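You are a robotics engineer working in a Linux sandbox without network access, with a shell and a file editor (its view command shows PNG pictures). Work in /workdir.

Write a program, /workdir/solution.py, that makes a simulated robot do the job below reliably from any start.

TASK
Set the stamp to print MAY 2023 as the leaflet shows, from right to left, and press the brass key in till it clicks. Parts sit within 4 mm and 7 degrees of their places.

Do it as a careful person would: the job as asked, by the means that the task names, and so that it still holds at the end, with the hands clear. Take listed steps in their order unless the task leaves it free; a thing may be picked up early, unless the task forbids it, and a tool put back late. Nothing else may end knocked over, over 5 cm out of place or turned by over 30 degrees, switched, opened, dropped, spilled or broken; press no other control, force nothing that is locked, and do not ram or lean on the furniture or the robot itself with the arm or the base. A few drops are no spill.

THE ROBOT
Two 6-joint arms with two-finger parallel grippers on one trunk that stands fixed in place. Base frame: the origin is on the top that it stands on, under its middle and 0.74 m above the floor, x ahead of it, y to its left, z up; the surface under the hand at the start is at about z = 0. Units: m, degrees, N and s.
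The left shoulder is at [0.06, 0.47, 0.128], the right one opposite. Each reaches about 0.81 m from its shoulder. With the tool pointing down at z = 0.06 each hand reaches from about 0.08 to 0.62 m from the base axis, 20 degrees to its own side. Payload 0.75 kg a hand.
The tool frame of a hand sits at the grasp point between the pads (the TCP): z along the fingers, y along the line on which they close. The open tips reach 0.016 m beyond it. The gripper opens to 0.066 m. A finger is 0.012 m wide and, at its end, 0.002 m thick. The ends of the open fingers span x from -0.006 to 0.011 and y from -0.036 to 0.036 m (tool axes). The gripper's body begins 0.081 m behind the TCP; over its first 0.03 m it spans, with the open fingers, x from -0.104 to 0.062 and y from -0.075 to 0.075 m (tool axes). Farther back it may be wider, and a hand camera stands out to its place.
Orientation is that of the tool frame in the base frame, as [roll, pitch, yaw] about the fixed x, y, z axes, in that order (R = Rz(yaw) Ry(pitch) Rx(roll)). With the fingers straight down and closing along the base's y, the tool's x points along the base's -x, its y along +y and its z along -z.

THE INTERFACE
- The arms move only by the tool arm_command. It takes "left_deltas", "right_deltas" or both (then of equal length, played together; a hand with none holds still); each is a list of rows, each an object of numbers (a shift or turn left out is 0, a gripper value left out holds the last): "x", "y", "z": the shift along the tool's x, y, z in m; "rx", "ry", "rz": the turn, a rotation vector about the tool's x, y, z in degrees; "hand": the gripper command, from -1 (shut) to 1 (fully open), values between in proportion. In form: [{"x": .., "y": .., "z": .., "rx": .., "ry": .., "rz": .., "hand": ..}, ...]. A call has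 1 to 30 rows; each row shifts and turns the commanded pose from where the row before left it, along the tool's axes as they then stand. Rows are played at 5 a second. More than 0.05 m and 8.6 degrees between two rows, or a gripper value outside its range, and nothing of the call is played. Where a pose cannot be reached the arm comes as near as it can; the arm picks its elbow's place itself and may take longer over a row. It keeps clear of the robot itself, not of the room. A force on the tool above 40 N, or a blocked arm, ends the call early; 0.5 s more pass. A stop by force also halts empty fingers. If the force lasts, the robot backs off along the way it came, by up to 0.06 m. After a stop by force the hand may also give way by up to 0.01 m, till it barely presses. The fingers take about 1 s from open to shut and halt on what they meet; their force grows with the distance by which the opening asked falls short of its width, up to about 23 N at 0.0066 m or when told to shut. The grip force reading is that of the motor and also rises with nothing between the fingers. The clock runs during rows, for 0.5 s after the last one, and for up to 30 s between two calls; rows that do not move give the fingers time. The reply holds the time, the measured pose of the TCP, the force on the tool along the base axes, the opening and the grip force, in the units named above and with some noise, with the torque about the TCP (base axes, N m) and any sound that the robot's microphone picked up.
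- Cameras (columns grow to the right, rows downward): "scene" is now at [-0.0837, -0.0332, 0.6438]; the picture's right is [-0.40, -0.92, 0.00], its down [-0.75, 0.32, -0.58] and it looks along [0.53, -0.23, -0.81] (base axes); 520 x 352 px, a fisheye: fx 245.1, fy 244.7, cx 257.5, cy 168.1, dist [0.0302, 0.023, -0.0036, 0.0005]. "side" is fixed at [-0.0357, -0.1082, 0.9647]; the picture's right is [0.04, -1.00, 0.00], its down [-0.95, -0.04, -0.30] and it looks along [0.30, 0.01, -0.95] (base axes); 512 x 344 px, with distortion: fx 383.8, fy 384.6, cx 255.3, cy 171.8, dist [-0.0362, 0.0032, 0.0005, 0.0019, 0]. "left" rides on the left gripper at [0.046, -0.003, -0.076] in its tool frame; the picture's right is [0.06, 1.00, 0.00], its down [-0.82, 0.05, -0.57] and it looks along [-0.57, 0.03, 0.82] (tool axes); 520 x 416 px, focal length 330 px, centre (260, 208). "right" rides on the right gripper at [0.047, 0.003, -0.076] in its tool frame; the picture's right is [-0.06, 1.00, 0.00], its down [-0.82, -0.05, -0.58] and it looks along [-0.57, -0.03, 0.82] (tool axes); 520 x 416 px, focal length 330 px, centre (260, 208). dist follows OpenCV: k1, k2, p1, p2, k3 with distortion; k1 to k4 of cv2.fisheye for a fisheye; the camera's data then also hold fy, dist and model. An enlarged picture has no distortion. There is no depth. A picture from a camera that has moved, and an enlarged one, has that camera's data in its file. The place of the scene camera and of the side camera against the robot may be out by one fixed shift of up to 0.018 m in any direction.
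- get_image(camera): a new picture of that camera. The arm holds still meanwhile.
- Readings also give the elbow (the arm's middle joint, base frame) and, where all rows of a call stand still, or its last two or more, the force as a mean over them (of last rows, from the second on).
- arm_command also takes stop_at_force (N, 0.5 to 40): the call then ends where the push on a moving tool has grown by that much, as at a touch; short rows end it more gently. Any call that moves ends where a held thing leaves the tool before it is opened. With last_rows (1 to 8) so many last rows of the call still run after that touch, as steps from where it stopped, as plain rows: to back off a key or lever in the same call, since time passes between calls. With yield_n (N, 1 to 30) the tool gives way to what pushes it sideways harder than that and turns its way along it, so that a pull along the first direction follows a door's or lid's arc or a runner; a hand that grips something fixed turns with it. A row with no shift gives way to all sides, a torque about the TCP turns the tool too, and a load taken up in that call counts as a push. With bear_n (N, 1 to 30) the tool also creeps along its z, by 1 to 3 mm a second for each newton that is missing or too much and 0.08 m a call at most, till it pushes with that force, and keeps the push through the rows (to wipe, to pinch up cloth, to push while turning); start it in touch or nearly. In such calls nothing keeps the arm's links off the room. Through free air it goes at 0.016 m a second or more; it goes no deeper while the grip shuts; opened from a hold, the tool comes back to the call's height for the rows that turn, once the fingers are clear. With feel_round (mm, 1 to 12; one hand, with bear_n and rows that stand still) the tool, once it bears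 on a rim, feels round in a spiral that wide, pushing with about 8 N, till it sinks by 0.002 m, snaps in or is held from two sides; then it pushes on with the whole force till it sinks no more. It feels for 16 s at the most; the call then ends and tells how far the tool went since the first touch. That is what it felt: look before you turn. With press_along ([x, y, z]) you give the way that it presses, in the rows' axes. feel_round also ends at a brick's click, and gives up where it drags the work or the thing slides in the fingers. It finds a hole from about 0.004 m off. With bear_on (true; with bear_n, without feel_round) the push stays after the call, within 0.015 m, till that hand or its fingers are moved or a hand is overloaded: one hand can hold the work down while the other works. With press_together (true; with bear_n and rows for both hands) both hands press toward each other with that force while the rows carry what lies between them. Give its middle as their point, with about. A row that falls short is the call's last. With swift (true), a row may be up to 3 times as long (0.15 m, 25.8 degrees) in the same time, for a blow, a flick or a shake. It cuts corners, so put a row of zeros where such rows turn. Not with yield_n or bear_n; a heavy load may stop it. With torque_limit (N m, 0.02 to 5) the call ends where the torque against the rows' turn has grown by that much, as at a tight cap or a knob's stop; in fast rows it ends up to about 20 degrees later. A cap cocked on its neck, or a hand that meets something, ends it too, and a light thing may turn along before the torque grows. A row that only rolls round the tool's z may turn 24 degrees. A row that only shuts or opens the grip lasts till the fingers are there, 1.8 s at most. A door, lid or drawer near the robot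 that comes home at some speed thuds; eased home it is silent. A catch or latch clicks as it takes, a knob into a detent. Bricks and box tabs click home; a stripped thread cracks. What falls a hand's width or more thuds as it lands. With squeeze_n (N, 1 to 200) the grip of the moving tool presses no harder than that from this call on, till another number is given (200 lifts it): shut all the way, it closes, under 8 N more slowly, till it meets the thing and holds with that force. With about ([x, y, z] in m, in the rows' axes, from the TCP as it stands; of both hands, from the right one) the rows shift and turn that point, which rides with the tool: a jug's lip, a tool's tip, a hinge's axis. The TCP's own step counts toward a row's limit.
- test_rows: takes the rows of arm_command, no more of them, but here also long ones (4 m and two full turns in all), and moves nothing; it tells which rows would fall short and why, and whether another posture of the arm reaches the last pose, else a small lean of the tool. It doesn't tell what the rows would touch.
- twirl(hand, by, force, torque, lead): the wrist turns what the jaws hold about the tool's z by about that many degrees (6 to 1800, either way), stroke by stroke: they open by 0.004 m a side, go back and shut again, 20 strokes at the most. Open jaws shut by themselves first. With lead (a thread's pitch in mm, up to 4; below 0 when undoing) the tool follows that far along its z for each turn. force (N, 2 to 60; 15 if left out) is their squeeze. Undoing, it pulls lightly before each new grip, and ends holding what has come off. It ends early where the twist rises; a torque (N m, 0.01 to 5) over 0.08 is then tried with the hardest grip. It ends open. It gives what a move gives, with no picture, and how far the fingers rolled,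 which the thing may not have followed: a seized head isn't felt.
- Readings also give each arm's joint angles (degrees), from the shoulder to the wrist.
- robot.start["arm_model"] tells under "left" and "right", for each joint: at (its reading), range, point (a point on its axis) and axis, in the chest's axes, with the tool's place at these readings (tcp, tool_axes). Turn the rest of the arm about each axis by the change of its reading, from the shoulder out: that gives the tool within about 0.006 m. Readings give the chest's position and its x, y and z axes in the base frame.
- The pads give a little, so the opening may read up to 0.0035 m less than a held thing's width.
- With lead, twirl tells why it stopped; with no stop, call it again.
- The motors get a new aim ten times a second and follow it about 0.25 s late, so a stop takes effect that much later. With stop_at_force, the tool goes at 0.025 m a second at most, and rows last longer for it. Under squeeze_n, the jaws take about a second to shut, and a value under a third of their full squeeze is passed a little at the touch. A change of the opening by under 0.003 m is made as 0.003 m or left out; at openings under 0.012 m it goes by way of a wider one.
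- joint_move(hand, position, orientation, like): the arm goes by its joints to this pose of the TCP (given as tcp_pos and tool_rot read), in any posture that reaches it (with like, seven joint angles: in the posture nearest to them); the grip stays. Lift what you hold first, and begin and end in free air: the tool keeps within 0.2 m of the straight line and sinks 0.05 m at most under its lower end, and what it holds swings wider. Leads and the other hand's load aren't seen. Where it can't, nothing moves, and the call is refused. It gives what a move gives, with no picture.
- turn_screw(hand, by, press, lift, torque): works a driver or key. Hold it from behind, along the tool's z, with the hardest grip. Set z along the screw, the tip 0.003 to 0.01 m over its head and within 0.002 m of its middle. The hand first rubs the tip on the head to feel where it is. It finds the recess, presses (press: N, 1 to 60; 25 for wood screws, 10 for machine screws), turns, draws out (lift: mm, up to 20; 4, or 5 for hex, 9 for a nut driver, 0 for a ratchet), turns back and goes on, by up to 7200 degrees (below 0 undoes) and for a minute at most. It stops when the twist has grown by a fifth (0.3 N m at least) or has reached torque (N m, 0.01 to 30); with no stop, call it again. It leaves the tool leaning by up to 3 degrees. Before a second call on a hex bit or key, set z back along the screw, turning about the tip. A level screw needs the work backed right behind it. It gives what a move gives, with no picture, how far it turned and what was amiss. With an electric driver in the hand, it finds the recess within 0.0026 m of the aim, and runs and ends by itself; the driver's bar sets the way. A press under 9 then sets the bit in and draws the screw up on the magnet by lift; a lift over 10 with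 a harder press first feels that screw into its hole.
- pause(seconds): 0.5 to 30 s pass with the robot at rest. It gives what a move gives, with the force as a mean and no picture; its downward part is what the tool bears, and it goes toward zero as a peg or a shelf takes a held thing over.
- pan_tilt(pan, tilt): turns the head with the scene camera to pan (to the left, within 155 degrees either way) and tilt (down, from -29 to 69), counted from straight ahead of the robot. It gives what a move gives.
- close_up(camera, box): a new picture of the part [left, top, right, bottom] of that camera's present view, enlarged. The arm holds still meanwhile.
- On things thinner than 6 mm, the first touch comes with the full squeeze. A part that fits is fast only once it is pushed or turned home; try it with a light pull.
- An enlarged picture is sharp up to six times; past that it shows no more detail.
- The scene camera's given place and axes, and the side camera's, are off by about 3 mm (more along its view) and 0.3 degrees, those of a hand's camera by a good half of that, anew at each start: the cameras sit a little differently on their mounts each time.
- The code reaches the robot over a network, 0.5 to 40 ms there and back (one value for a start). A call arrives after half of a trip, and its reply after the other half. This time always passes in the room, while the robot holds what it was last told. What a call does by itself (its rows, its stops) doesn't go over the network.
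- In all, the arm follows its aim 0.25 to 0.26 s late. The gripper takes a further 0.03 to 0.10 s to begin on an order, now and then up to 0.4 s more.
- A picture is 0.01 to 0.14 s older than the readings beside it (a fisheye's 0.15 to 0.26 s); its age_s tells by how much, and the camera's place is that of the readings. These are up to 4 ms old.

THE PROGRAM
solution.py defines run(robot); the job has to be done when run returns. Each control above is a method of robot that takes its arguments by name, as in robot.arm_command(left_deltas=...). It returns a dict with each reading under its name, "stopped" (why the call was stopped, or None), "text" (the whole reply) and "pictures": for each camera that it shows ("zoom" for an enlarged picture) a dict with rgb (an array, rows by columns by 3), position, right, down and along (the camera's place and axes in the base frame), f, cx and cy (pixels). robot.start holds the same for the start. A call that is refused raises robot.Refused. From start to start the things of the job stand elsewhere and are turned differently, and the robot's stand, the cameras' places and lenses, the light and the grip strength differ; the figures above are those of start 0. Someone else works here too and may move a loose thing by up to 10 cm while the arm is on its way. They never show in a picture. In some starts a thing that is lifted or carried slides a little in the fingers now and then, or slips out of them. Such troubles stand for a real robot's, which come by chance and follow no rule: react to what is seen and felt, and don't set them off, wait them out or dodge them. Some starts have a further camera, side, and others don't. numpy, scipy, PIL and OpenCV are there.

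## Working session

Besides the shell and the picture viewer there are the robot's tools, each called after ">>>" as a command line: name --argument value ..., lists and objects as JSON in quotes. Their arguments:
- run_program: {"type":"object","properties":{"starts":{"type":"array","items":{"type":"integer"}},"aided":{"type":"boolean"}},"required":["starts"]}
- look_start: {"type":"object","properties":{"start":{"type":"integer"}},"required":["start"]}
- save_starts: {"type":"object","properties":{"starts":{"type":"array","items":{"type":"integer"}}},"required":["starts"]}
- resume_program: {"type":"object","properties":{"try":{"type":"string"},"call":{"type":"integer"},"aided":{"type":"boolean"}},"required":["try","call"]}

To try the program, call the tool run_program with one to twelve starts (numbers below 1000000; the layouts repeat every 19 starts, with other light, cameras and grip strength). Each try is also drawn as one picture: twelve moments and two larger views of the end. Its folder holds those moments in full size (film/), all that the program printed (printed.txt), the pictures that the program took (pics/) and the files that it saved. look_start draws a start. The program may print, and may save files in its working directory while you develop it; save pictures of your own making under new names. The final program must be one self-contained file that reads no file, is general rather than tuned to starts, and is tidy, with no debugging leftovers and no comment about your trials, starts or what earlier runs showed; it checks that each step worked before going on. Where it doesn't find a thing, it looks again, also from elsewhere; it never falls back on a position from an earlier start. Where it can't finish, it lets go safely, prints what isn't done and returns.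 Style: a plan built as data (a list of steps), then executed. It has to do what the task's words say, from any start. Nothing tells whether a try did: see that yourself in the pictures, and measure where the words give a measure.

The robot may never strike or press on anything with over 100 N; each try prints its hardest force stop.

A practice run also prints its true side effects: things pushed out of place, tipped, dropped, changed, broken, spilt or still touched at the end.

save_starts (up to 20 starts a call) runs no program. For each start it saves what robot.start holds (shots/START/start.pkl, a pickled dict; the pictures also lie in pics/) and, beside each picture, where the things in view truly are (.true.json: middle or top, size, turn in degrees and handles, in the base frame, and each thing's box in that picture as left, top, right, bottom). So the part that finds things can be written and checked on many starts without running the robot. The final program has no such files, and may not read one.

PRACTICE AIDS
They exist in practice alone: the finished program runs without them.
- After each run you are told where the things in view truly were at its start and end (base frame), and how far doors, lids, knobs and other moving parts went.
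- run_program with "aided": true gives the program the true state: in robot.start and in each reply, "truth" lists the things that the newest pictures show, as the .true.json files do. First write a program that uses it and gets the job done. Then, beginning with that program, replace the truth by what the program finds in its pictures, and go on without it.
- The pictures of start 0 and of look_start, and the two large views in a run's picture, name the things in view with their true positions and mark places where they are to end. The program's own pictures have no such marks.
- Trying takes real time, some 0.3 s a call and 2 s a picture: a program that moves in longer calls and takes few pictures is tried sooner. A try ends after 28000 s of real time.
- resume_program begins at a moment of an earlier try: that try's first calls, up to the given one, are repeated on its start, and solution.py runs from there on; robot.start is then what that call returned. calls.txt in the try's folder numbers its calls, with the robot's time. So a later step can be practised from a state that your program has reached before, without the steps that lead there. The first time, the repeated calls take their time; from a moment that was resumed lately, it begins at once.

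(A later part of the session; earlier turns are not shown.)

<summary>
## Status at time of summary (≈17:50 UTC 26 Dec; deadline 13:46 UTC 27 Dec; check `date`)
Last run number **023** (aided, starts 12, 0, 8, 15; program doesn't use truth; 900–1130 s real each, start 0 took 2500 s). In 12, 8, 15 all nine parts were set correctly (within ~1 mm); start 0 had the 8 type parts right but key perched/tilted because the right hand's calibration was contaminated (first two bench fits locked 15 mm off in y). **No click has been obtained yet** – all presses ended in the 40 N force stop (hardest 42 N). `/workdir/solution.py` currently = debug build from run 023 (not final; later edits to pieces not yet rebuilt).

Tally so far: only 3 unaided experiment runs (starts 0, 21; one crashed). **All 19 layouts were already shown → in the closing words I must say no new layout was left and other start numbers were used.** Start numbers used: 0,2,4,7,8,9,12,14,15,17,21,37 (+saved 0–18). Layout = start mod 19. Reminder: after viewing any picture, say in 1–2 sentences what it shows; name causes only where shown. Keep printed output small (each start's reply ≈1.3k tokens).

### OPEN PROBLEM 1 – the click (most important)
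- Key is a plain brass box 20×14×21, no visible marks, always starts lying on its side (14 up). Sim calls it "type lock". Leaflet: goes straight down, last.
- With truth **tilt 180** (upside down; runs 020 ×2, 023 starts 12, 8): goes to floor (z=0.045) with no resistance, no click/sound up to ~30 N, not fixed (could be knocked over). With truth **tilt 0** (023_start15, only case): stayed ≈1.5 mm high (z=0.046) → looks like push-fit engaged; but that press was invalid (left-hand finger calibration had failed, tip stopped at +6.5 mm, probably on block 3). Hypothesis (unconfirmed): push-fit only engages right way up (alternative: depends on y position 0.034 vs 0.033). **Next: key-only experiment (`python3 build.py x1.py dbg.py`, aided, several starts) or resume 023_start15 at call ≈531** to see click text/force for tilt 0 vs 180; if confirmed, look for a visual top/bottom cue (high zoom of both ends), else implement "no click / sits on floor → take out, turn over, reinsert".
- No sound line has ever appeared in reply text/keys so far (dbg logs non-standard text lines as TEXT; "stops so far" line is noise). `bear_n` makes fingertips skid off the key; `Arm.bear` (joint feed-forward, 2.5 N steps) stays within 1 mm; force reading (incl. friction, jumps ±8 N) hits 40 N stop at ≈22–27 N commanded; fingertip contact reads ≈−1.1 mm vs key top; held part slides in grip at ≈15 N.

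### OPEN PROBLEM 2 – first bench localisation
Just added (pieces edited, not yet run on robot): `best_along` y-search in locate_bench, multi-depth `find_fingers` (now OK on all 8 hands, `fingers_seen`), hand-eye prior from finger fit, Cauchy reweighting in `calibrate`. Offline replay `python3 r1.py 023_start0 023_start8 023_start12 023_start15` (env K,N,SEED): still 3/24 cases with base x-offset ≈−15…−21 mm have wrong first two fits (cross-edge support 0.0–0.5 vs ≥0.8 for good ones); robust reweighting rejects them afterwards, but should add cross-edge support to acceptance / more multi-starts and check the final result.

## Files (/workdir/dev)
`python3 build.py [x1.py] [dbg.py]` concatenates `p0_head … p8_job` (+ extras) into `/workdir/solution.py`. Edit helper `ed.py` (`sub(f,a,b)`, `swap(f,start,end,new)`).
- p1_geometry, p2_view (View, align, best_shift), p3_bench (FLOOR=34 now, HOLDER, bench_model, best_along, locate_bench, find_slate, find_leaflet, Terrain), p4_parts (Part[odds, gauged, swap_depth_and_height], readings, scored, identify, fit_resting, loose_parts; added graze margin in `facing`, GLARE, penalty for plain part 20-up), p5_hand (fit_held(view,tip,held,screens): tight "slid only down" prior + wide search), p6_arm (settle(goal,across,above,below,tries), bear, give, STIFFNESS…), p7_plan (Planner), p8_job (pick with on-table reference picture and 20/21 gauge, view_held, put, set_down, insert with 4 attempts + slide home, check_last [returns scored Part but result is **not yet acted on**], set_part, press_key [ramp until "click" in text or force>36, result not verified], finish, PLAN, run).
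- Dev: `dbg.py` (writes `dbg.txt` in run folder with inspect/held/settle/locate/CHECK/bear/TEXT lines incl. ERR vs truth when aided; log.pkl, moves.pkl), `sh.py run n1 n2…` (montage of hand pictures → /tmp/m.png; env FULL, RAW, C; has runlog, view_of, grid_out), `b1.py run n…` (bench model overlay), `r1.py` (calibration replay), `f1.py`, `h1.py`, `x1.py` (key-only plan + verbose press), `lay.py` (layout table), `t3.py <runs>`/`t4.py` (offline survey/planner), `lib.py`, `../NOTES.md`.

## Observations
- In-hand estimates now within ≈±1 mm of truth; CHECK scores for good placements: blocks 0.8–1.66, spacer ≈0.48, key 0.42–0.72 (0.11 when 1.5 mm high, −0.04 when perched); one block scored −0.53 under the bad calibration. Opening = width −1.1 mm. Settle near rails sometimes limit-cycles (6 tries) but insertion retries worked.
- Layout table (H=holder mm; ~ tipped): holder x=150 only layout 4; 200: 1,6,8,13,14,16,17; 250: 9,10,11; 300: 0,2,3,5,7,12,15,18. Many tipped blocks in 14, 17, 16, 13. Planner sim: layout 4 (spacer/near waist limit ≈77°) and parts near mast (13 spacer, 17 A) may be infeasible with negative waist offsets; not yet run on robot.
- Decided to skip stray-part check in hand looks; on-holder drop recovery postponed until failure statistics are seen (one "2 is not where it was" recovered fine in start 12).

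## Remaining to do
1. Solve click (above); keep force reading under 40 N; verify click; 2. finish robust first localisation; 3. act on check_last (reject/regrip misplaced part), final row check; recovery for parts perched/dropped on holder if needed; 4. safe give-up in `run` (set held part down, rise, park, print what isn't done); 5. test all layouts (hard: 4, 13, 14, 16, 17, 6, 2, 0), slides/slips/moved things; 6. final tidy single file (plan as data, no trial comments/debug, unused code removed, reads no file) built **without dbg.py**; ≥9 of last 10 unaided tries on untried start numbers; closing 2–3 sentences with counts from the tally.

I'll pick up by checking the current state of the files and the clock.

```bash
cd /workdir; ls; ls dev; wc -l dev/p*.py
```

```text
dev
mont.py
pics
runs
shots
solution.py
start0
truth.txt
b1.py
ba.py
ba2.py
build.py
c1.pkl
c1.py
c2.py
c3.py
dbg.py
e1.py
e2.py
e3.py
e4.py
e5.py
e6.py
e7.py
ed.py
edge0.py
f1.py
g1.pkl
g1.py
g2.py
h1.py
kin.py
lay.py
lib.py
o1.txt
o2.txt
p0_head.py
p1_geometry.py
p2_view.py
p3_bench.py
p4_parts.py
p5_hand.py
p6_arm.py
p7_plan.py
p8_job.py
r1.py
sh.py
t1.py
t2.py
t3.py
t4.py
util.py
v1.py
v2.py
v3.py
v4.py
v5.pkl
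v5.py
v6.py
v7.py
x1.py
    9 dev/p0_head.py
  113 dev/p1_geometry.py
  160 dev/p2_view.py
  162 dev/p3_bench.py
  336 dev/p4_parts.py
   85 dev/p5_hand.py
  261 dev/p6_arm.py
  164 dev/p7_plan.py
  353 dev/p8_job.py
 1643 total
```

```bash
cd /workdir/dev; cat p0_head.py p1_geometry.py p2_view.py p3_bench.py
```

```text
"""Sets the month stamp to MAY 2023, from right to left, and locks it with the brass key."""
import copy
import itertools
from collections import namedtuple

import cv2
import numpy as np
from numpy.lib.stride_tricks import sliding_window_view
from scipy.spatial.transform import Rotation
# ---------------------------------------------------------------- geometry

MM = 0.001
DEG = np.pi / 180
X, Y, Z = np.eye(3)
inverse = np.linalg.inv


def pose(place=(0, 0, 0), axes=None):
    T = np.eye(4)
    T[:3, 3] = place
    if axes is not None:
        T[:3, :3] = axes
    return T


def turn(vector):
    return cv2.Rodrigues(np.array(vector, float))[0]


def turn_vector(R):
    return Rotation.from_matrix(R).as_rotvec()


def spin(axis, angles):
    """Poses turned about the x, y or z axis (0, 1 or 2), one for each angle."""
    T = np.tile(np.eye(4), np.shape(angles) + (1, 1))
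    i, j = (axis + 1) % 3, (axis + 2) % 3
    T[..., i, i] = T[..., j, j] = np.cos(angles)
    T[..., j, i], T[..., i, j] = np.sin(angles), -np.sin(angles)
    return T


def carry(T, points):
    """Points of the frame T (or of each of many) in the outer frame."""
    turned = np.asarray(points) @ np.swapaxes(T[..., :3, :3], -1, -2)
    return turned + (T[:3, 3] if T.ndim == 2 else T[..., None, :3, 3])


def shifted(T, by):
    return pose(by) @ T


def nudged(T, twist):
    """T shifted, and turned about its own origin, along the outer axes."""
    return pose(T[:3, 3] + twist[:3], turn(twist[3:]) @ T[:3, :3])


def twist_between(A, B):
    """The twist that nudges A to B."""
    return np.r_[B[:3, 3] - A[:3, 3], turn_vector(B[:3, :3] @ A[:3, :3].T)]


def unit(v):
    return v / np.maximum(np.linalg.norm(v, axis=-1, keepdims=True), 1e-12)


def lever(offset):
    """Takes a twist about one point to the same twist about a point at this offset."""
    A = np.eye(6)
    A[:3, 3:] = np.cross(np.eye(3), offset).T
    return A


def spread(mm, degrees):
    """Covariance of a twist from its standard deviations."""
    return np.diag(np.r_[np.ones(3) * mm * MM, np.ones(3) * degrees * DEG] ** 2)


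def penalty(value, least, ample):
    """A cost that is 0 from ample upward, 1 at least and endless below that."""
    return np.where(value < least, np.inf, np.maximum((ample - value) / (ample - least), 0) ** 2)


class Box:
    def __init__(self, T, size):
        self.T, self.half = T, np.array(size, float) / 2

    def moved(self, T):
        return Box(T @ self.T, 2 * self.half)

    def distance(self, points):
        """Signed distance of points from the box."""
        d = np.abs(carry(inverse(self.T), points)) - self.half
        return np.linalg.norm(np.maximum(d, 0), axis=-1) + np.minimum(d.max(-1), 0)

    def crossing(self, starts, ends, grow=0.0):
        """At which fractions of the way from starts to ends a line enters and leaves the box."""
        back = inverse(self.T)
        origin = carry(back, starts)
        rays = carry(back, ends) - origin
        rays[np.abs(rays) < 1e-9] = 1e-9
        a, b = (-self.half - grow - origin) / rays, (self.half + grow - origin) / rays
        return np.minimum(a, b).max(-1), np.maximum(a, b).min(-1)

    def hides(self, eye, points):
        """Which points lie behind or in the box, seen from the eye."""
        enter, leave = self.crossing(eye, points, -0.4 * MM)
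        return (enter < leave) & (enter < 1) & (leave > 0)

    def height_over(self, ground):
        """The height of the box's top over points of the table, or 0 beside it."""
        enter, leave = self.crossing(ground, ground + Z)
        return np.where(enter < leave, leave, 0)

    def corners(self):
        return carry(self.T, np.array(list(itertools.product((-1, 1), repeat=3))) * self.half)


def slab(x, y, z, T=np.eye(4)):
    """The box that spans these ranges (in mm) of the frame T."""
    span = np.array([x, y, z], float) * MM
    return Box(T @ pose(span.mean(1)), np.abs(span[:, 1] - span[:, 0]))


# ---------------------------------------------------------------- pictures and edge fitting

ANY, WARMER, BRIGHTER = 0, 1, 2     # what lies on an edge's inner side, if that is known
Edges = namedtuple("Edges", "points along kind")
Fit = namedtuple("Fit", "T information support")


def edges_of(segments, step):
    """Samples segments (start, end, kind); the inner side is on the left, seen from outside."""
    points, along, kind = [], [], []
    for a, b, k in segments:
        n = max(2, round(np.linalg.norm(b - a) / step))
        points.append(a + ((np.arange(n) + 0.7) / (n + 0.4))[:, None] * (b - a))
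        along.append(np.tile(unit(b - a), (n, 1)))
        kind.append(np.full(n, k))
    return Edges(np.vstack(points), np.vstack(along), np.concatenate(kind))


def only(edges, keep):
    return Edges(*(a[keep] for a in edges))


class View:
    """A picture without distortion, and the pose T of its camera."""

    def __init__(self, picture, T=None):
        self.rgb = np.asarray(picture["rgb"])
        self.f = picture["f"]
        self.centre = np.array([picture["cx"], picture["cy"]]) - 0.5
        self.size = np.array(self.rgb.shape[1::-1])
        self.T = camera_pose(picture) if T is None else T
        self.log = np.log(cv2.GaussianBlur(self.rgb.astype(np.float32), (0, 0), 0.9) + 25)
        self.blind = np.zeros(self.rgb.shape[:2], np.uint8)

    @property
    def eye(self):
        return self.T[:3, 3]

    def around(self, point, radius, step):
        """The part of the picture round a point, at this many metres per pixel."""
        patch = copy.copy(self)
        zoom = self.depth(point) / self.f / step
        patch.size = np.full(2, 2 * round(radius / step) + 1)
        corner = self.project(point) * zoom - patch.size // 2
        patch.f, patch.centre = self.f * zoom, self.centre * zoom - corner

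        def cut(image, **border):
            return cv2.warpAffine(image, np.c_[np.eye(2) * zoom, -corner], patch.size, **border)
        patch.log = cut(cv2.GaussianBlur(self.log, (0, 0), 0.5 / zoom), borderMode=cv2.BORDER_REPLICATE)
        patch.blind = cut(self.blind, borderValue=1)
        return patch

    def depth(self, points):
        return (np.asarray(points) - self.eye) @ self.T[:3, 2]

    def project(self, points):
        c = (np.asarray(points) - self.eye) @ self.T[:3, :3]
        return c[..., :2] / np.maximum(c[..., 2:], 1e-3) * self.f + self.centre

    def on_level(self, pixels, z):
        """Where the rays of these pixels meet the height z."""
        c = (np.asarray(pixels, float) - self.centre) / self.f
        rays = c @ self.T[:3, :2].T + self.T[:3, 2]
        return self.eye + rays * ((z - self.eye[2]) / np.minimum(rays[..., 2:], -1e-3))

    def shows(self, pixels, border=3):
        inside = ((pixels >= border) & (pixels < self.size - 1 - border)).all(-1)
        at = np.clip(np.round(pixels), 0, self.size - 1).astype(int)
        return inside & (self.blind[at[..., 1], at[..., 0]] == 0)

    def sample(self, pixels, image=None):
        grid = np.asarray(pixels, np.float32)
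        image = self.log if image is None else image
        flat = grid.reshape(-1, grid.shape[-2], 2)
        values = cv2.remap(image, flat, None, cv2.INTER_LINEAR, borderMode=cv2.BORDER_REPLICATE)
        return values.reshape(grid.shape[:-1] + image.shape[2:])

    def trace(self, T, edges, screens=()):
        """The edges of a thing at T that show: the edges, their places, pixels and inward normals."""
        points = carry(T, edges.points)
        pixels = self.project(points)
        keep = self.shows(pixels) & (self.depth(points) > 0.02)
        for box in screens:
            keep[keep] = ~box.hides(self.eye, points[keep])
        edges, points, pixels = only(edges, keep), points[keep], pixels[keep]
        d = unit(self.project(points + 1e-4 * edges.along @ T[:3, :3].T) - pixels)
        return edges, points, pixels, np.stack([d[:, 1], -d[:, 0]], 1)

    def contrast(self, pixels, normals, kind, offsets):
        """Edge strength across each normal, at these offsets from its pixel."""
        at = pixels[:, None] + offsets[:, None] * normals[:, None]
        step = self.sample(at + normals[:, None]) - self.sample(at - normals[:, None])
        choices = [np.linalg.norm(step, axis=-1) / 1.7, step[..., 0] - step[..., 2], step.mean(-1)]
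        return np.maximum(np.choose(kind[:, None], choices), 0)

    def nearest_edges(self, pixels, normals, kind, reach):
        """Offset and strength of the best edge along each normal; near ones are favoured."""
        step = max(0.5, reach / 20)
        offsets = np.arange(-reach - step, reach + 1.5 * step, step)
        g = self.contrast(pixels, normals, kind, offsets)
        a, b, c = g[:, :-2], g[:, 1:-1], g[:, 2:]
        merit = np.where((b >= a) & (b > c), np.sqrt(b), 0) * np.exp(-(offsets[1:-1] / reach) ** 2)
        at = np.arange(len(g)), merit.argmax(1)
        a, b, c = a[at], b[at], c[at]
        offset = offsets[1:-1][at[1]] + 0.5 * step * np.clip((a - c) / np.minimum(a - 2 * b + c, -1e-6), -1, 1)
        return offset, np.where(merit[at] > 0, b, 0)


def camera_pose(picture):
    axes = np.array([picture["right"], picture["down"], picture["along"]]).T
    return pose(picture["position"], Rotation.from_matrix(axes).as_matrix())


def align(views, T, model, covariance, reaches, faint=0.04):
    """Moves a thing from the pose T until its edges lie on those in the pictures.

    model(view, T) gives its edges and what may hide them; covariance is that of T, as a twist.
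    """
    start, prior = T, np.linalg.inv(covariance)
    information, support = np.zeros((6, 6)), 0.0
    for reach in reaches:
        rows, misses, weights = [], [], []
        for view in views:
            edges, points, pixels, normals = view.trace(T, *model(view, T))
            if len(points) == 0:
                continue
            offset, strength = view.nearest_edges(pixels, normals, edges.kind, reach)
            slant = ((pixels - view.centre) * normals).sum(1) / view.f
            g = np.c_[normals, -slant] @ view.T[:3, :3].T * (view.f / view.depth(points))[:, None]
            rows.append(np.c_[g, np.cross(points - T[:3, 3], g)])
            misses.append(offset)
            weights.append(np.clip(strength / faint - 0.5, 0, 1))
        if not rows:
            break
        J, miss, weight = np.vstack(rows), np.concatenate(misses), np.concatenate(weights)
        scale, twist = max(0.6, reach / 4), np.zeros(6)
        for width in (3 * scale, 2 * scale, scale, scale, scale):
            w = weight / (1 + ((miss - J @ twist) / width) ** 2) ** 2 / (2 * scale) ** 2
            information = (J.T * w) @ J
            twist = np.linalg.solve(information + prior, (J.T * w) @ miss - prior @ twist_between(start, T))
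        support = np.mean(weight * (np.abs(miss - J @ twist) < 2 * scale))
        T = nudged(T, twist)
    return Fit(T, information, support)


def best_shift(view, T, model, reach):
    """The shift in the picture, up to reach pixels, at which a thing's edges match best."""
    edges, _, pixels, normals = view.trace(T, *model(view, T))
    if len(pixels) == 0:
        return np.zeros(2)
    offsets = np.arange(-1.5 * reach, 1.5 * reach + 1)
    g = np.minimum(view.contrast(pixels, normals, edges.kind, offsets), 0.2)
    g = cv2.GaussianBlur(g, (0, 1), max(1.0, reach / 15))
    steps = np.linspace(-reach, reach, 41)
    shifts = np.stack(np.meshgrid(steps, steps), -1).reshape(-1, 2)
    at = np.round(normals @ shifts.T - offsets[0]).astype(int)
    score = np.take_along_axis(g, at, 1).sum(0) * (1 - 0.1 * (shifts ** 2).sum(1) / reach ** 2)
    return shifts[score.argmax()]


# ---------------------------------------------------------------- the slate and the holder
# The bench frame has its origin on the table under the holder's middle, x away from the robot, y to the left.

SLATE = slab((-80, 140), (-270, 270), (0, 14))
LABEL = slab((62.5, 108), (-60.4, 60.4), (14, 14.2))
CRADLE = slab((-27.6, 27.6), (-83.7, 83.7), (14, 21.8))
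SLATE_TOP, FLOOR, RAIL_TOP = 14 * MM, 34 * MM, 45 * MM
CHANNEL_END = 66.95 * MM
LEAFLET_LEAN = 27 * DEG
HOLDER = [slab((-19, 19), (-75, 75), (14, 34)),
          *(slab((s * 11, s * 14.7), (-71.4, 71.4), (34, 45)) for s in (1, -1)),
          *(slab((-12, 12), (s * 68, s * 71.4), (34, 45)) for s in (1, -1))]


def rim(box, side, kind):
    """The segments round a box's top (side 1) or foot (side -1)."""
    corners = carry(box.T, np.array([[-1, -1, side], [1, -1, side], [1, 1, side], [-1, 1, side]]) * box.half)
    return [(corners[i], corners[(i + 1) % 4], kind) for i in range(4)]


def outline(box, eye):
    """The segments round a flat box as the eye sees it."""
    return [foot if np.cross(top[1] - top[0], eye - top[0])[2] < 0 else top
            for top, foot in zip(rim(box, 1, WARMER), rim(box, -1, WARMER))]


def slate_segments(eye):
    return [(b, a, kind) for a, b, kind in outline(SLATE, eye)] + rim(LABEL, 1, BRIGHTER) + outline(CRADLE, eye)


def rail_segments():
    return rim(slab((-14.7, 14.7), (-71.4, 71.4), (44, 45)), 1, ANY) + rim(slab((-11.3, 11.3), (-68.4, 68.4), (44, 45)), 1, ANY)


def bench_model(screens=(), rails=False):
    def model(view, T):
        segments = slate_segments(carry(inverse(T), view.eye)) + (rail_segments() if rails else [])
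        return edges_of(segments, 4 * MM), [box.moved(T) for box in HOLDER + list(screens)]
    return model


def best_along(view, T, model, doubt):
    """The bench slid along its length, on which its long edges are silent, to where its short edges match best."""
    edges, screens = model(view, T)
    edges = only(edges, np.abs(edges.along[:, 0]) > 0.5)

    def merit(y):
        shown, _, pixels, normals = view.trace(T @ pose(y * Y), edges, screens)
        if len(pixels) == 0:
            return 0.0
        contrast = view.contrast(pixels, normals, shown.kind, np.array([-1.0, 0, 1])).max(1)
        return np.minimum(contrast / 0.15, 1).sum() - 0.5 * (y / doubt) ** 2
    return T @ pose(max(np.linspace(-3, 3, 2 * round(4 * doubt / MM) + 1) * doubt, key=merit) * Y)


def locate_bench(view, covariance, screens):
    """The pose of the bench in a hand's picture that expects it at the origin."""
    doubt = np.diag(lever(view.eye) @ covariance @ lever(view.eye).T)
    blur = view.f * np.sqrt(doubt[:3].sum() / 0.2 ** 2 + doubt[3:].sum())
    coarse, fine, fits = bench_model(screens), bench_model(screens, rails=True), []
    for reach in (2 * blur, 2 * blur + 20):
        T, reaches = np.eye(4), [8, 5]
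        if reach > 10:
            across, down = best_shift(view, T, coarse, min(reach, 70)) / view.f
            T, reaches = view.T @ pose(axes=turn([-down, across, 0])) @ inverse(view.T), [16, 10, 6, 4]
        T = align([view], T, coarse, covariance, reaches).T
        T = best_along(view, T, fine, 1 * MM + 1.5 * np.sqrt(covariance[1, 1]))
        fits.append(align([view], T, fine, covariance, [3, 2, 2]))
        if fits[0].support > 0.6:
            break
    return max(fits, key=lambda fit: fit.support - 0.2 * (fit is not fits[0]))


def level_of(place):
    """Height of what a loose thing lies on at this place."""
    return np.where((np.abs(place[..., :2] - SLATE.T[:2, 3]) < SLATE.half[:2]).all(-1), SLATE_TOP, 0.0)


def grid(xs, ys, z):
    return np.stack(np.broadcast_arrays(xs[:, None], ys[None], z), -1)


def find_slate(view):
    """The rough pose of the bench frame, from the grey patch on the wooden table."""
    step = 4 * MM
    xs, ys = np.arange(-0.1, 0.7, step), np.arange(-0.7, 0.7, step)
    colour = view.sample(view.project(grid(xs, ys, SLATE_TOP)))
    grey = np.clip((0.25 - colour[..., 0] + colour[..., 2]) / 0.15, -1, 1)
    span = np.arange(-80, 81) * step
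    best = []
    for yaw in np.arange(-30, 31, 2) * DEG:
        d = SLATE.distance(carry(spin(2, -yaw), grid(span, span, 0)) + SLATE.T[:3, 3])
        pattern = ((d < 0) * 1.0 - 3 * ((d > 0) & (d < 0.025))).astype(np.float32)
        _, score, _, (j, i) = cv2.minMaxLoc(cv2.filter2D(grey, -1, pattern))
        best.append((score, xs[i], ys[j], yaw))
    _, x, y, yaw = max(best)
    return pose([x, y, 0]) @ spin(2, yaw) @ pose(-SLATE.T[:3, 3] * [1, 1, 0])


def slate_tint(view):
    """The colour of the slate in a picture, less its brightness, or None where too little of it shows."""
    points = grid(np.arange(-70, 135, 8) * MM, np.arange(-260, 265, 8) * MM, SLATE_TOP)
    pixels = view.project(points)
    clear = view.shows(pixels) & (CRADLE.distance(points) > 0.03) & (LABEL.distance(points) > 0.005)
    if clear.sum() < 150:
        return None
    colours = view.sample(pixels)[clear]
    return np.median(colours - colours.mean(1, keepdims=True), 0)


def find_leaflet(view):
    """The leaning leaflet as a box, from the line along which its white foot meets the table; or None."""
    xs, ys = np.arange(0.135, 0.4, 2 * MM), np.arange(-0.45, 0.45, 4 * MM)
    colour = view.sample(view.project(grid(xs, ys, 0.0)))
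    slate = np.median(view.sample(view.project(grid(xs - 0.2, ys[50:-50], SLATE_TOP))).mean(-1))
    white = (colour[..., 0] - colour[..., 2] < 0.28) & (colour.mean(-1) > slate + 0.15)
    white = cv2.morphologyEx(np.uint8(white), cv2.MORPH_OPEN, np.ones((2, 5)))
    x, y = xs[white.argmax(0)][white.any(0)], ys[white.any(0)]
    lines = [(np.abs(x - k * y - at) < 3 * MM, k, at) for k in np.arange(-0.4, 0.4, 0.01) for at in xs]
    on, slope, at = max(lines, key=lambda line: line[0].sum() * (0.6 - line[2]))
    if on.sum() < 40:
        return None
    ends = np.percentile(y[on], [3, 97])
    foot = pose([at + slope * ends.mean(), ends.mean(), 0]) @ spin(2, -np.arctan(slope))
    half = (np.ptp(ends) / 2 + 0.025) / MM
    return slab((-2, 300), (-half, half), (-20, 330), foot @ spin(1, LEAFLET_LEAN))


def robot_boxes(base):
    """The camera mast and the feet of the arms, for a base frame at this pose."""
    boxes = [slab((-42, 42), (-40, 40), (0, 60), base), slab((-60, 32), (-28, 28), (0, 450), base @ spin(1, -11 * DEG))]
    for (x, y), radius, height in [((0, 0), 56, 20), *((foot, *step) for foot in ((0.06, 0.47), (0.06, -0.47))
                                                       for step in ((104, 25), (68, 170)))]:
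        boxes += [slab((-radius, radius), (-0.42 * radius, 0.42 * radius), (0, height),
                       base @ pose([x, y, 0]) @ spin(2, yaw)) for yaw in np.arange(4) * np.pi / 4]
    return boxes


class Terrain:
    """The heights of things on the table, widened by a margin, within the room that the arms may use."""
    STEP, MARGIN = 4 * MM, 3

    def __init__(self, boxes, base):
        self.corner = base[:2, 3] - [0.1, 0.6]
        ground = grid(self.corner[0] + np.arange(0, 0.9, self.STEP), self.corner[1] + np.arange(0, 1.2, self.STEP), 0)
        heights = np.zeros(ground.shape[:2], np.float32)
        for box in boxes:
            (i, j), (k, l) = self.cells(box.corners()).min(0), self.cells(box.corners()).max(0) + 1
            heights[i:k, j:l] = np.maximum(heights[i:k, j:l], box.height_over(ground[i:k, j:l]))
        heights[[0, -1]] = heights[:, [0, -1]] = 1
        self.heights = cv2.dilate(heights, cv2.getStructuringElement(cv2.MORPH_ELLIPSE, (2 * self.MARGIN + 1,) * 2))

    def cells(self, points):
        return np.clip(np.round((points[..., :2] - self.corner) / self.STEP), 0, [224, 299]).astype(int)

    def headroom(self, tips, points):
        """How far these points of the hand stay above everything, for each pose of its tip."""
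        points = carry(tips, points)
        cells = self.cells(points)
        return (points[..., 2] - self.heights[cells[..., 0], cells[..., 1]]).min(-1)
```

```bash
cd /workdir/dev; cat p4_parts.py p5_hand.py
```

```text
# ---------------------------------------------------------------- telling the parts apart
# A part's frame is at its middle: x toward the top of its character, z out of the printing face.

DEPTH, BLOCK_HEIGHT, PLAIN_HEIGHT, RELIEF = 20 * MM, 24.8 * MM, 21 * MM, 1.2 * MM
WIDTHS = {"M": 21, "A": 18, "Y": 16, "2": 14, "0": 14, "3": 12, "J": 12, "N": 20, "U": 18, "4": 16,
          "spacer": 9, "key": 14}
PLAIN = ("spacer", "key")
ROW = ("M", "A", "Y", "spacer", "2", "0", "2", "3", "key")
SIZES = {name: np.array([DEPTH, width * MM, PLAIN_HEIGHT if name in PLAIN else BLOCK_HEIGHT])
         for name, width in WIDTHS.items()}
SQUARE_TURNS = np.round(Rotation.create_group("O").as_matrix())
CORNERS = np.array(list(itertools.product((-1, 1), repeat=3)))
BOX_EDGES = np.array([(a, b) for a, b in itertools.combinations(CORNERS, 2) if np.sum(a != b) == 1])

# The raised characters as the blocks show them (mirrored), one cell to a millimetre.
TYPEFACE = {
    "MAY203": """
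    ..+++++.......+####.. .......++++....... .+++++..+++++++. .....++++++... ......++++.... .....+++++..
    ..#####.......####+.. .......####....... ..###...+#####+. ...+########.. ...+######+... ...#######..
    ...####+.....+####... .......####+...... ...##....####... ..+###+...##.. ..+###..###+.. ..+##+...#..
    ...#####.....#####... ......+#####...... ...+#....###+... ..####....+#.. ..###+..####.. ..###....#+.
    ...#####+....#####... ......###+##...... ....#+..####.... ..###+........ .+###+..+###+. ..###.......
    ...#####+...+#####... ......###+.#+..... ....##..###+.... ..####........ .####+..+####. ..###+......
    ...###++#...###+##... .....+###..##..... .....#+####..... ..+###........ .####...+####. ..+###+.....
    ...###+.#+.+###.+#... .....###+..+#+.... .....#####+..... ...###+....... .####+..+####. ...#####....
    ...###..+#.###+.+#... ....+####..+#+.... ......####...... ....###....... .####+..+####. ..+###++....
    ...###..+#####..+#... ....+#########.... ......####...... .....+##...... .####...+####. ..###.......
    ...###...####+..+#... ....####++++##+... ......###+...... ......+##..... .####+..+####. .+##+.......
    ...###...+###+..+#... ...+###+.....#+... ......###+...... .......+##+... .+###+..+###+. .###+.....+.
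    ...###....###...+#... ...####......##... ......###+...... ........+##+.. ..####..+###.. .+###....+#.
    ...###....##+...+#... ...####......+#+.. ......####...... .+##########.. ..+###..###... ..###+...##.
    ..+####+..+#...+###.. ..#####+....+###.. ....++####+..... .+##########+. ...+######.... ..+#######+.
    .+#####+...+...++++.. ..++++++....++++.. ....+++++++..... ..++++++++++.. .....+++...... ....+++++...
    """,
    "JNU4": """
    .+######.... ..#+++#+.....+++++.. .+++++...+####+++. ...+##+.........
    .+#####+.... ..+###+.....+#####.. .+####....+#####+. ...+###+........
    ...###+..... ....#+.....+####+... ...#+......+###... ...+####........
    ...###+..... ....#.....+#####+... ...#+......+###... ...+#####.......
    ...###+..... ....#.....######+... ...#+......+###... ...+#####+......
    ...###+..... ....#....####++#+... ...#+......+###... ...+###++#+.....
    ...###+..... ....#...####+.+#.... ...#+......+###... ...+###+.+#.....
    ...###+..... ....#..+###+...#.... ...#+......+###... ...+###+..+#....
    ...###+..... ....#++###+....#.... ...#+......+###... ...+###+...#+...
    ...###+..... ....######.....#.... ...#+......+###... ...+###+...+#+..
    ...###+..... ....#####......#.... ...#+......+###... ..############..
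    ...###+..... ....####+......#.... ...#+......+###... ..############+.
    ...###+..++. ....###+.......#.... ...+#.....+####... ..+###########..
    ...+###..#+. ....##+.......+#+... ....##+..+####+... ...+###+........
    ....######+. ....##.......+###+.. .....########+.... ...+###+........
    .....++#++.. ....+........++++#.. ......+++#++...... ....+#+.........
    """,
}
GLYPHS = {name: np.pad(np.float32([[".+#".index(cell) / 2 for cell in row] for row in art.split()[i::len(names)]]),
                       ((2, 2), (0, 0)))
          for names, art in TYPEFACE.items() for i, name in enumerate(names)}

# Every box that a part at rest presents, and the parts and square turns that give it.
SHAPES = {}
for _name, _R in itertools.product(SIZES, SQUARE_TURNS):
    SHAPES.setdefault(tuple(np.abs(_R) @ SIZES[_name]), []).append((_name, _R))

GLARE = np.log(200)      # metal that is brighter than this shows no colour of its own
Face = namedtuple("Face", "normal area roughness colour")


class Part:
    def __init__(self, name, T, score=0.0):
        self.name, self.T, self.score = name, T, score
        self.size = SIZES[name]
        self.odds = {name: 0.0}     # by name, how far the best reading as that part falls behind this one
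        self.gauged = False         # whether the fingers have told a plain part's depth from its height

    @property
    def place(self):
        return self.T[:3, 3]

    @property
    def box(self):
        return Box(self.T, self.size)

    @property
    def upright(self):
        return (abs(self.T[2, 2]) if self.name in PLAIN else self.T[2, 2]) > 0.7

    def swap_depth_and_height(self):
        self.T = self.T @ spin(1, np.pi / 2)
        self.T[2, 3] = level_of(self.place) + np.abs(self.T[2, :3]) @ self.size / 2


def facing(size, eye):
    """Which edges of a box show from an eye given in the box's frame."""
    middles = BOX_EDGES.mean(1)
    graze = 0.05 * np.linalg.norm(eye, axis=-1)[..., None, None]
    return ((middles != 0) & (middles * eye[..., None, :] > size / 2 + graze)).any(-1)


def box_model(size, screens=()):
    def model(view, T):
        shown = BOX_EDGES[facing(size, carry(inverse(T), view.eye))] * size / 2
        return edges_of([(a, b, ANY) for a, b in shown], 1.2 * MM), screens
    return model


def edge_maps(view, count):
    """For count directions, how much each pixel looks like a sharp edge that runs that way."""
    sharp = view.log - cv2.GaussianBlur(view.log, (0, 0), 3)
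    dx, dy = (cv2.Sobel(sharp, -1, *order, scale=1 / 8) for order in ((1, 0), (0, 1)))
    maps = []
    for angle in np.arange(count) * np.pi / count:
        across = np.linalg.norm(dy * np.cos(angle) - dx * np.sin(angle), axis=-1)
        along = np.linalg.norm(dx * np.cos(angle) + dy * np.sin(angle), axis=-1)
        strength = np.maximum(across - 1.5 * along, 0)
        maps.append(np.where(view.blind, 0, strength / (strength + 0.015) - 0.3))
    return np.array(maps, np.float32)


def rough_boxes(view, point, reach):
    """For each shape, its best pose within reach of a point: (score, shape, pose), the best first."""
    step, count = 0.7 * MM, 16
    patch = view.around(point, reach + 28 * MM, step)
    span = round(reach / step)
    shifts = np.stack(np.meshgrid(*[np.arange(-span, span + 1)] * 2), -1)
    windows = sliding_window_view(edge_maps(patch, count), shifts.shape[:2], (1, 2))
    middle = patch.project(point)
    found = []
    for shape, level in itertools.product(SHAPES, (0.0, SLATE_TOP)):
        size = np.array(shape)
        places = patch.on_level(middle + shifts, level + size[2] / 2)
        gap = SLATE.distance(places * [1, 1, 0] + [0, 0, SLATE_TOP - 1 * MM])
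        allowed = gap < 1 * MM if level else gap > size[:2].min() / 2 - 2 * MM
        if not allowed.any():
            continue
        poses = pose(places[span, span]) @ spin(2, np.arange(-45, 45, 6) * DEG)
        ends = patch.project(carry(poses, BOX_EDGES.reshape(-1, 3) * size / 2)).reshape(-1, 12, 2, 2)
        shown = facing(size, (inverse(poses) @ np.r_[patch.eye, 1])[:, :3])
        run = ends[:, :, 1] - ends[:, :, 0]
        way = np.round(np.arctan2(run[..., 1], run[..., 0]) / np.pi * count).astype(int) % count
        at = ends[:, :, :1] + np.linspace(0.1, 0.9, 5)[:, None] * run[:, :, None] - span
        at = np.clip(np.round(at), 0, np.array(windows.shape[2:0:-1]) - 1).astype(int)
        weight = shown * np.linalg.norm(run, axis=-1) * step / 5
        score = np.einsum("ye,yesij->yij", weight.astype(np.float32), windows[way[..., None], at[..., 1], at[..., 0]])
        yaw, i, j = np.unravel_index(np.where(allowed, score, -1).argmax(), score.shape)
        found.append((score[yaw, i, j], shape, pose(places[i, j], poses[yaw, :3, :3])))
    return sorted(found, key=lambda f: -f[0])


def edge_score(view, T, size, screens):
    """How well a box's edges lie on edges of the picture; a perfect match of 0.1 m of edge counts 1."""
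    edges, points, pixels, normals = view.trace(T, *box_model(size, screens)(view, T))
    if len(points) < 10:
        return -1.0
    scale = view.f / view.depth(T[:3, 3])
    width = max(0.3 * MM * scale, 0.7)
    offset, strength = view.nearest_edges(pixels, normals, edges.kind, 2 * width)
    match = strength / (strength + 0.04) * np.exp(-0.5 * (offset / width) ** 2)
    length = np.linalg.norm(view.project(points + 1.2 * MM * edges.along @ T[:3, :3].T) - pixels, axis=1) / scale
    return np.sum(length * (match - 0.3)) / 0.07


def fit_resting(view, T, size, screens, play):
    """The pose of a box that lies flat, from a pose T that is good to about play mm."""
    reaches = np.maximum(np.array([min(play + 0.5, 1.6), 0.9, 0.6]) * MM * view.f / view.depth(T[:3, 3]), 1.5)
    doubt = spread([play, play, 0.15], [0.2, 0.2, 2 + 2 * play])
    return align([view], T, box_model(size, screens), doubt, reaches).T


def glyph_poses(view, point, reach):
    """For each character, the pose of the standing block within reach of a point that matches it best."""
    span = np.arange(1, -1.001, -1 / round(reach / MM + 10)) * round(reach / MM + 10) * MM
    best = {}
    for level, yaw in itertools.product((0.0, SLATE_TOP), np.arange(0, 360, 6) * DEG):
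        z = level + BLOCK_HEIGHT + RELIEF
        frame = pose(view.on_level(view.project(point), z)) @ spin(2, yaw)
        places = carry(frame, grid(span, span, 0))
        ink = -view.sample(view.project(places)).mean(-1)
        for name, glyph in GLYPHS.items():
            match = cv2.matchTemplate(ink, glyph[1:-1, 1:-1], cv2.TM_CCOEFF_NORMED)
            _, score, _, (j, i) = cv2.minMaxLoc(match)
            place = (places[i, j] + places[i + 17, j + glyph.shape[1] - 3]) / 2
            if level_of(place) == level and score > best.get((name, level), (0.5,))[0]:
                best[name, level] = score, name, pose(place - (RELIEF + BLOCK_HEIGHT / 2) * Z, frame[:3, :3])
    return sorted(best.values(), key=lambda b: -b[0])


def faces_of(view, T, size, screens):
    """The faces of a box that show: normal, area as seen (1 for 20 mm square), roughness and colour."""
    eye = carry(inverse(T), view.eye)
    for axis, side in itertools.product(range(3), (-1, 1)):
        normal = side * np.eye(3)[axis]
        slant = normal @ unit(eye - normal * size / 2)
        if slant < 0.12:
            continue
        spans = [[side * s / 2] if k == axis else np.arange(1.5 * MM - s / 2, s / 2 - 1.4 * MM, MM)
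                 for k, s in enumerate(size)]
        points = carry(T, np.stack(np.meshgrid(*spans, indexing="ij"), -1).squeeze())
        pixels = view.project(points)
        seen = view.shows(pixels) & ~np.any([box.hides(view.eye, points) for box in screens], 0)
        if seen.mean() > 0.2:
            colour = view.sample(pixels)
            detail = np.linalg.norm(colour - cv2.GaussianBlur(colour, (0, 0), 2.5), axis=-1)[seen]
            area = slant * seen.mean() * size.prod() / size[axis] / DEPTH ** 2
            yield Face(normal, area, np.mean(detail / (detail + 0.1)), np.median(colour[seen], 0))


def glyph_match(view, name, T):
    """Correlation of a block's printing face with its character."""
    glyph = cv2.resize(GLYPHS[name][1:-1, 1:-1], None, fx=2, fy=2)
    xs, ys = ((n + 1 - 2 * np.arange(n + 2)) * 0.25 * MM for n in glyph.shape)
    ink = -view.sample(view.project(carry(T, grid(xs, ys, BLOCK_HEIGHT / 2 + 0.7 * RELIEF)))).mean(-1)
    return cv2.matchTemplate(ink, glyph, cv2.TM_CCOEFF_NORMED).max()


def colour_doubt(name, faces):
    """How badly the colours of the plain faces suit brass, steel or wood."""
    doubts = []
    for face in faces:
        red, green, blue = face.colour
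        yellow, warm = 2 * green - red - blue, red - blue
        if name == "key":
            doubts.append((0.22 - yellow) / 0.08 * (face.colour.min() < GLARE))
        elif name == "spacer":
            doubts.append((warm - 0.22) / 0.15)
        else:
            doubts.append(max((yellow - 0.18) / 0.08, (0.3 - warm) / 0.15))
    return np.average(np.clip(doubts + [0], 0, 1), weights=[face.area for face in faces] + [0.01])


def readings(view, T, size, options, screens):
    """Scores a box at T as each of the options, which are a part's name and its square turn in the box."""
    edges, faces = edge_score(view, T, size, screens), list(faces_of(view, T, size, screens))
    for name, R in options:
        part = Part(name, T @ pose(axes=R), edges)
        plain = [face for face in faces if name in PLAIN or face.normal @ R[:, 2] < 0.5]
        for face in faces:
            if any(face is other for other in plain):
                part.score -= 1.5 * face.area * max(face.roughness - 0.2, 0)
            else:
                inked = min(face.roughness - 0.5, 0)
                part.score += face.area * (2 * (glyph_match(view, name, part.T) - 0.6) + inked)
        part.score -= 0.6 * colour_doubt(name, plain)
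        if name not in PLAIN and R[2, 2] < 0.5:
            part.score -= 0.15 * (R[2, 2] < -0.5) + 0.05 * (name not in ROW)
        part.score -= 0.2 * (name in PLAIN and abs(R[2, 0]) > 0.5)
        yield part


def scored(view, name, T, screens=()):
    """The named part at T, with a score for how well the picture bears that out."""
    return next(readings(view, T, SIZES[name], [(name, np.eye(3))], screens))


def identify(view, point, reach, screens):
    """The likeliest part within reach of a point, or None."""
    boxes = [(tuple(SIZES[name]), T, 0.4) for _, name, T in glyph_poses(view, point, reach)[:4]]
    rough = rough_boxes(view, point, reach)
    for names, count in (("key",), 4), (("spacer",), 4), (GLYPHS, 10):
        boxes += [(shape, T, 3) for _, shape, T in rough if SHAPES[shape][0][0] in names][:count]
    parts, near = [], [SLATE] + [box for box in screens if box.distance(point) < 0.1]
    for shape, T, play in boxes:
        T = fit_resting(view, T, np.array(shape), near, play)
        core = carry(T, CORNERS * (np.array(shape) / 2 - 3 * MM))
        if all(box.distance(core).min() > 0 for box in near):
            parts += readings(view, T, np.array(shape), SHAPES[shape], near)
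    parts.sort(key=lambda part: part.score)
    if not parts or parts[-1].score < 0.15:
        return None
    parts[-1].odds = {part.name: part.score - parts[-1].score for part in parts}
    return parts[-1]


def cover(mask, view, box):
    """Marks in a mask where a box shows."""
    corners = box.corners()
    corners = corners[view.depth(corners) > 0.01]
    if len(corners):
        cv2.fillConvexPoly(mask, cv2.convexHull(np.int32(np.clip(view.project(corners), -1e4, 1e4))), 1)


def stray_edges(view, screens):
    """The sharp edges of a picture that the bench does not explain, as a tensor of their direction."""
    ground = view.on_level(np.stack(np.meshgrid(*(np.arange(n) for n in view.size)), -1), SLATE_TOP)
    image = view.log.copy()
    on_label = LABEL.distance(ground) < 2 * MM
    letter = round(4.5 * MM * view.f / abs(view.depth(LABEL.T[:3, 3]))) | 1
    image[on_label] = cv2.morphologyEx(image, cv2.MORPH_CLOSE, np.ones((min(letter, 31),) * 2))[on_label]
    image -= cv2.GaussianBlur(image, (0, 0), 3)
    slope = np.stack([cv2.Sobel(image, -1, *order, scale=1 / 8) for order in ((1, 0), (0, 1))], -1)
    tensor = np.einsum("ijca,ijcb->ijab", slope, slope)
    power = np.trace(tensor, axis1=2, axis2=3)
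    grain = max(0.006 ** 2, 3 * np.median(power))
    tensor *= (np.clip(power / grain - 1, 0, 3) / 3 / (power + 1e-12))[..., None, None]
    known = view.blind.copy()
    for box in screens:
        cover(known, view, box)
    for a, b, _ in rim(SLATE, 1, ANY) + rim(SLATE, -1, ANY) + rim(LABEL, 1, ANY):
        line = np.linspace(a, b, 20)
        cv2.polylines(known, [np.int32(view.project(line[view.depth(line) > 0.02]))], False, 1, 3)
    tensor[cv2.dilate(known, np.ones((9, 9))) > 0] = 0
    return tensor.reshape(*power.shape, 4)


def corner_strength(tensor, width):
    """How much edges run two ways within about this many pixels."""
    a, b, _, c = np.moveaxis(cv2.GaussianBlur(tensor, (0, 0), width, borderType=cv2.BORDER_CONSTANT), -1, 0)
    return (a + c) / 2 - np.hypot((a - c) / 2, b)


def loose_parts(views, screens):
    """The parts that these pictures show, apart from the things that are given as screens."""
    tensors = [stray_edges(view, screens) for view in views]
    widths = [9 * MM * view.f / view.depth(view.on_level(view.size / 2, 0)) for view in views]
    strengths = [corner_strength(*pair) for pair in zip(tensors, widths)]
    found = []
    for _ in range(5 * len(views)):
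        k = np.argmax([strength.max() for strength in strengths])
        _, strength, _, pixel = cv2.minMaxLoc(strengths[k])
        if strength < 0.04:
            break
        spot = views[k].on_level(pixel, level_of(views[k].on_level(pixel, 20 * MM)) + 12 * MM)
        view = min(views, key=lambda v: np.abs(v.project(spot) - v.size / 2).max())
        part = identify(view, spot, 16 * MM, screens + [part.box for part in found])
        spent = [Box(pose(spot), [10 * MM] * 3)]
        if part:
            found.append(part)
            spent.append(Box(part.T, part.size + 5 * MM))
        for k, view in enumerate(views):
            mask = np.zeros(tensors[k].shape[:2], np.uint8)
            for box in spent:
                cover(mask, view, box)
            if mask.any():
                tensors[k][mask > 0] = 0
                strengths[k] = corner_strength(tensors[k], widths[k])
    return found


# ---------------------------------------------------------------- the gripper
# The tip frame has the tool's axes and lies between the ends of the fingers.

TIP = pose([3.3 * MM, 0, 15.8 * MM])
FULL_OPENING, PAD = 66 * MM, 0.75 * MM
HOVER = 100 * MM        # height of the tip between one place and the next


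def grip_for(opening):
    return float(np.clip(2 * opening / FULL_OPENING - 1, -1, 1))


def raised(tips):
    """The poses from which the hand comes straight down to these."""
    tips = tips.copy()
    tips[..., 2, 3] = np.maximum(tips[..., 2, 3], HOVER)
    return tips


def finger_section(back, opening, side):
    """The corners of a finger this far behind its end: inner and outer on the -x side, outer and inner on the +x side."""
    inner = opening / 2 + PAD
    outer = inner + 2.3 * MM + 0.34 * back
    low, high = -5.15 * MM - 0.15 * back, 5.15 * MM + 0.235 * back
    return np.array([[low, inner, -back], [low, outer, -back], [high, outer, -back], [high, inner, -back]]) * [1, side, 1]


def finger_points(opening, backs):
    """Points along the edges of both fingers, these many mm behind their ends."""
    sections = [finger_section(back * MM, opening, side) for back in backs for side in (1, -1)]
    return np.vstack(sections + [section[1:3].mean(0) for section in sections])


# The lowest edges of the gripper's body, of its camera and of the wrist.
BODY = np.vstack([finger_points(34 * MM, (42, 58, 75)),
                  [(x * MM, y * MM, z * MM) for x, z, half in ((-36, -97, 75), (36, -97, 75), (-72, -97, 24), (-107, -97, 24),
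                                                               (-107, -135, 24), (60, -92, 14), (66, -125, 14))
                   for y in np.linspace(-half, half, half // 12 + 1)]])

LOADED_HAND = np.vstack([BODY, finger_points(FULL_OPENING, (0, 30)), CORNERS * 12 * MM])


def finger_model(opening):
    segments = []
    for side in (1, -1):
        end, root = finger_section(0, opening, side), finger_section(25 * MM, opening, side)
        chain = [root[0], end[0], end[3], end[2], root[2]][::side]
        segments += [(a, b, BRIGHTER) for a, b in zip(chain, chain[1:])]
    return lambda view, T: (edges_of(segments, 0.7 * MM), ())


def hide_fingers(view, tip, opening):
    """Marks the fingers as blind spots of a hand's picture."""
    for side in (1, -1):
        corners = np.vstack([finger_section(back, opening, side) for back in (0, 75 * MM)])
        cv2.fillConvexPoly(view.blind, cv2.convexHull(np.int32(view.project(carry(tip, corners)))), 1)
    view.blind = cv2.dilate(view.blind, np.ones((round(0.012 * view.f) | 1,) * 2))


def fit_held(view, tip, held, screens):
    """Where the picture shows a held part in the tip frame.

    One picture tells little of its distance, so it is taken to have slid straight down, if at all,
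    unless another pose matches clearly better.
    """
    screens = [box.moved(inverse(tip)) for box in screens if box.distance(tip[:3, 3]) < 30 * MM]
    view = copy.copy(view)
    view.T = inverse(tip) @ view.T
    up = np.r_[tip[2, :3], 0, 0, 0]

    def refit(twist, doubt):
        T = align([view], nudged(held.T, twist), box_model(held.size, screens), doubt, [6, 4, 2, 2]).T
        return scored(view, held.name, T, screens)

    def merit(part):
        slide = twist_between(held.T, part.T)
        return part.score - 30 * np.linalg.norm((slide - 0.8 * (slide @ up) * up) * [1, 1, 1, 0, 0.005, 0])
    stayed = refit(np.zeros(6), spread([0.1, 0.3, 0.1], [0.5, 1, 0.5]) + np.outer(up, up) * MM ** 2)
    if stayed.score > held.score - 0.05:
        return stayed
    slides = itertools.product(np.arange(-6, 7, 3) * MM, [0], np.arange(-9, 13, 3) * MM, [0], np.arange(-24, 25, 12) * DEG, [0])
    slid = max((refit(np.array(twist), spread([0.4, 0.3, 0.4], [0.5, 5, 0.5]) + np.outer(up, up) * MM ** 2) for twist in slides), key=merit)
    return slid if merit(slid) > merit(stayed) + 0.1 else stayed
```

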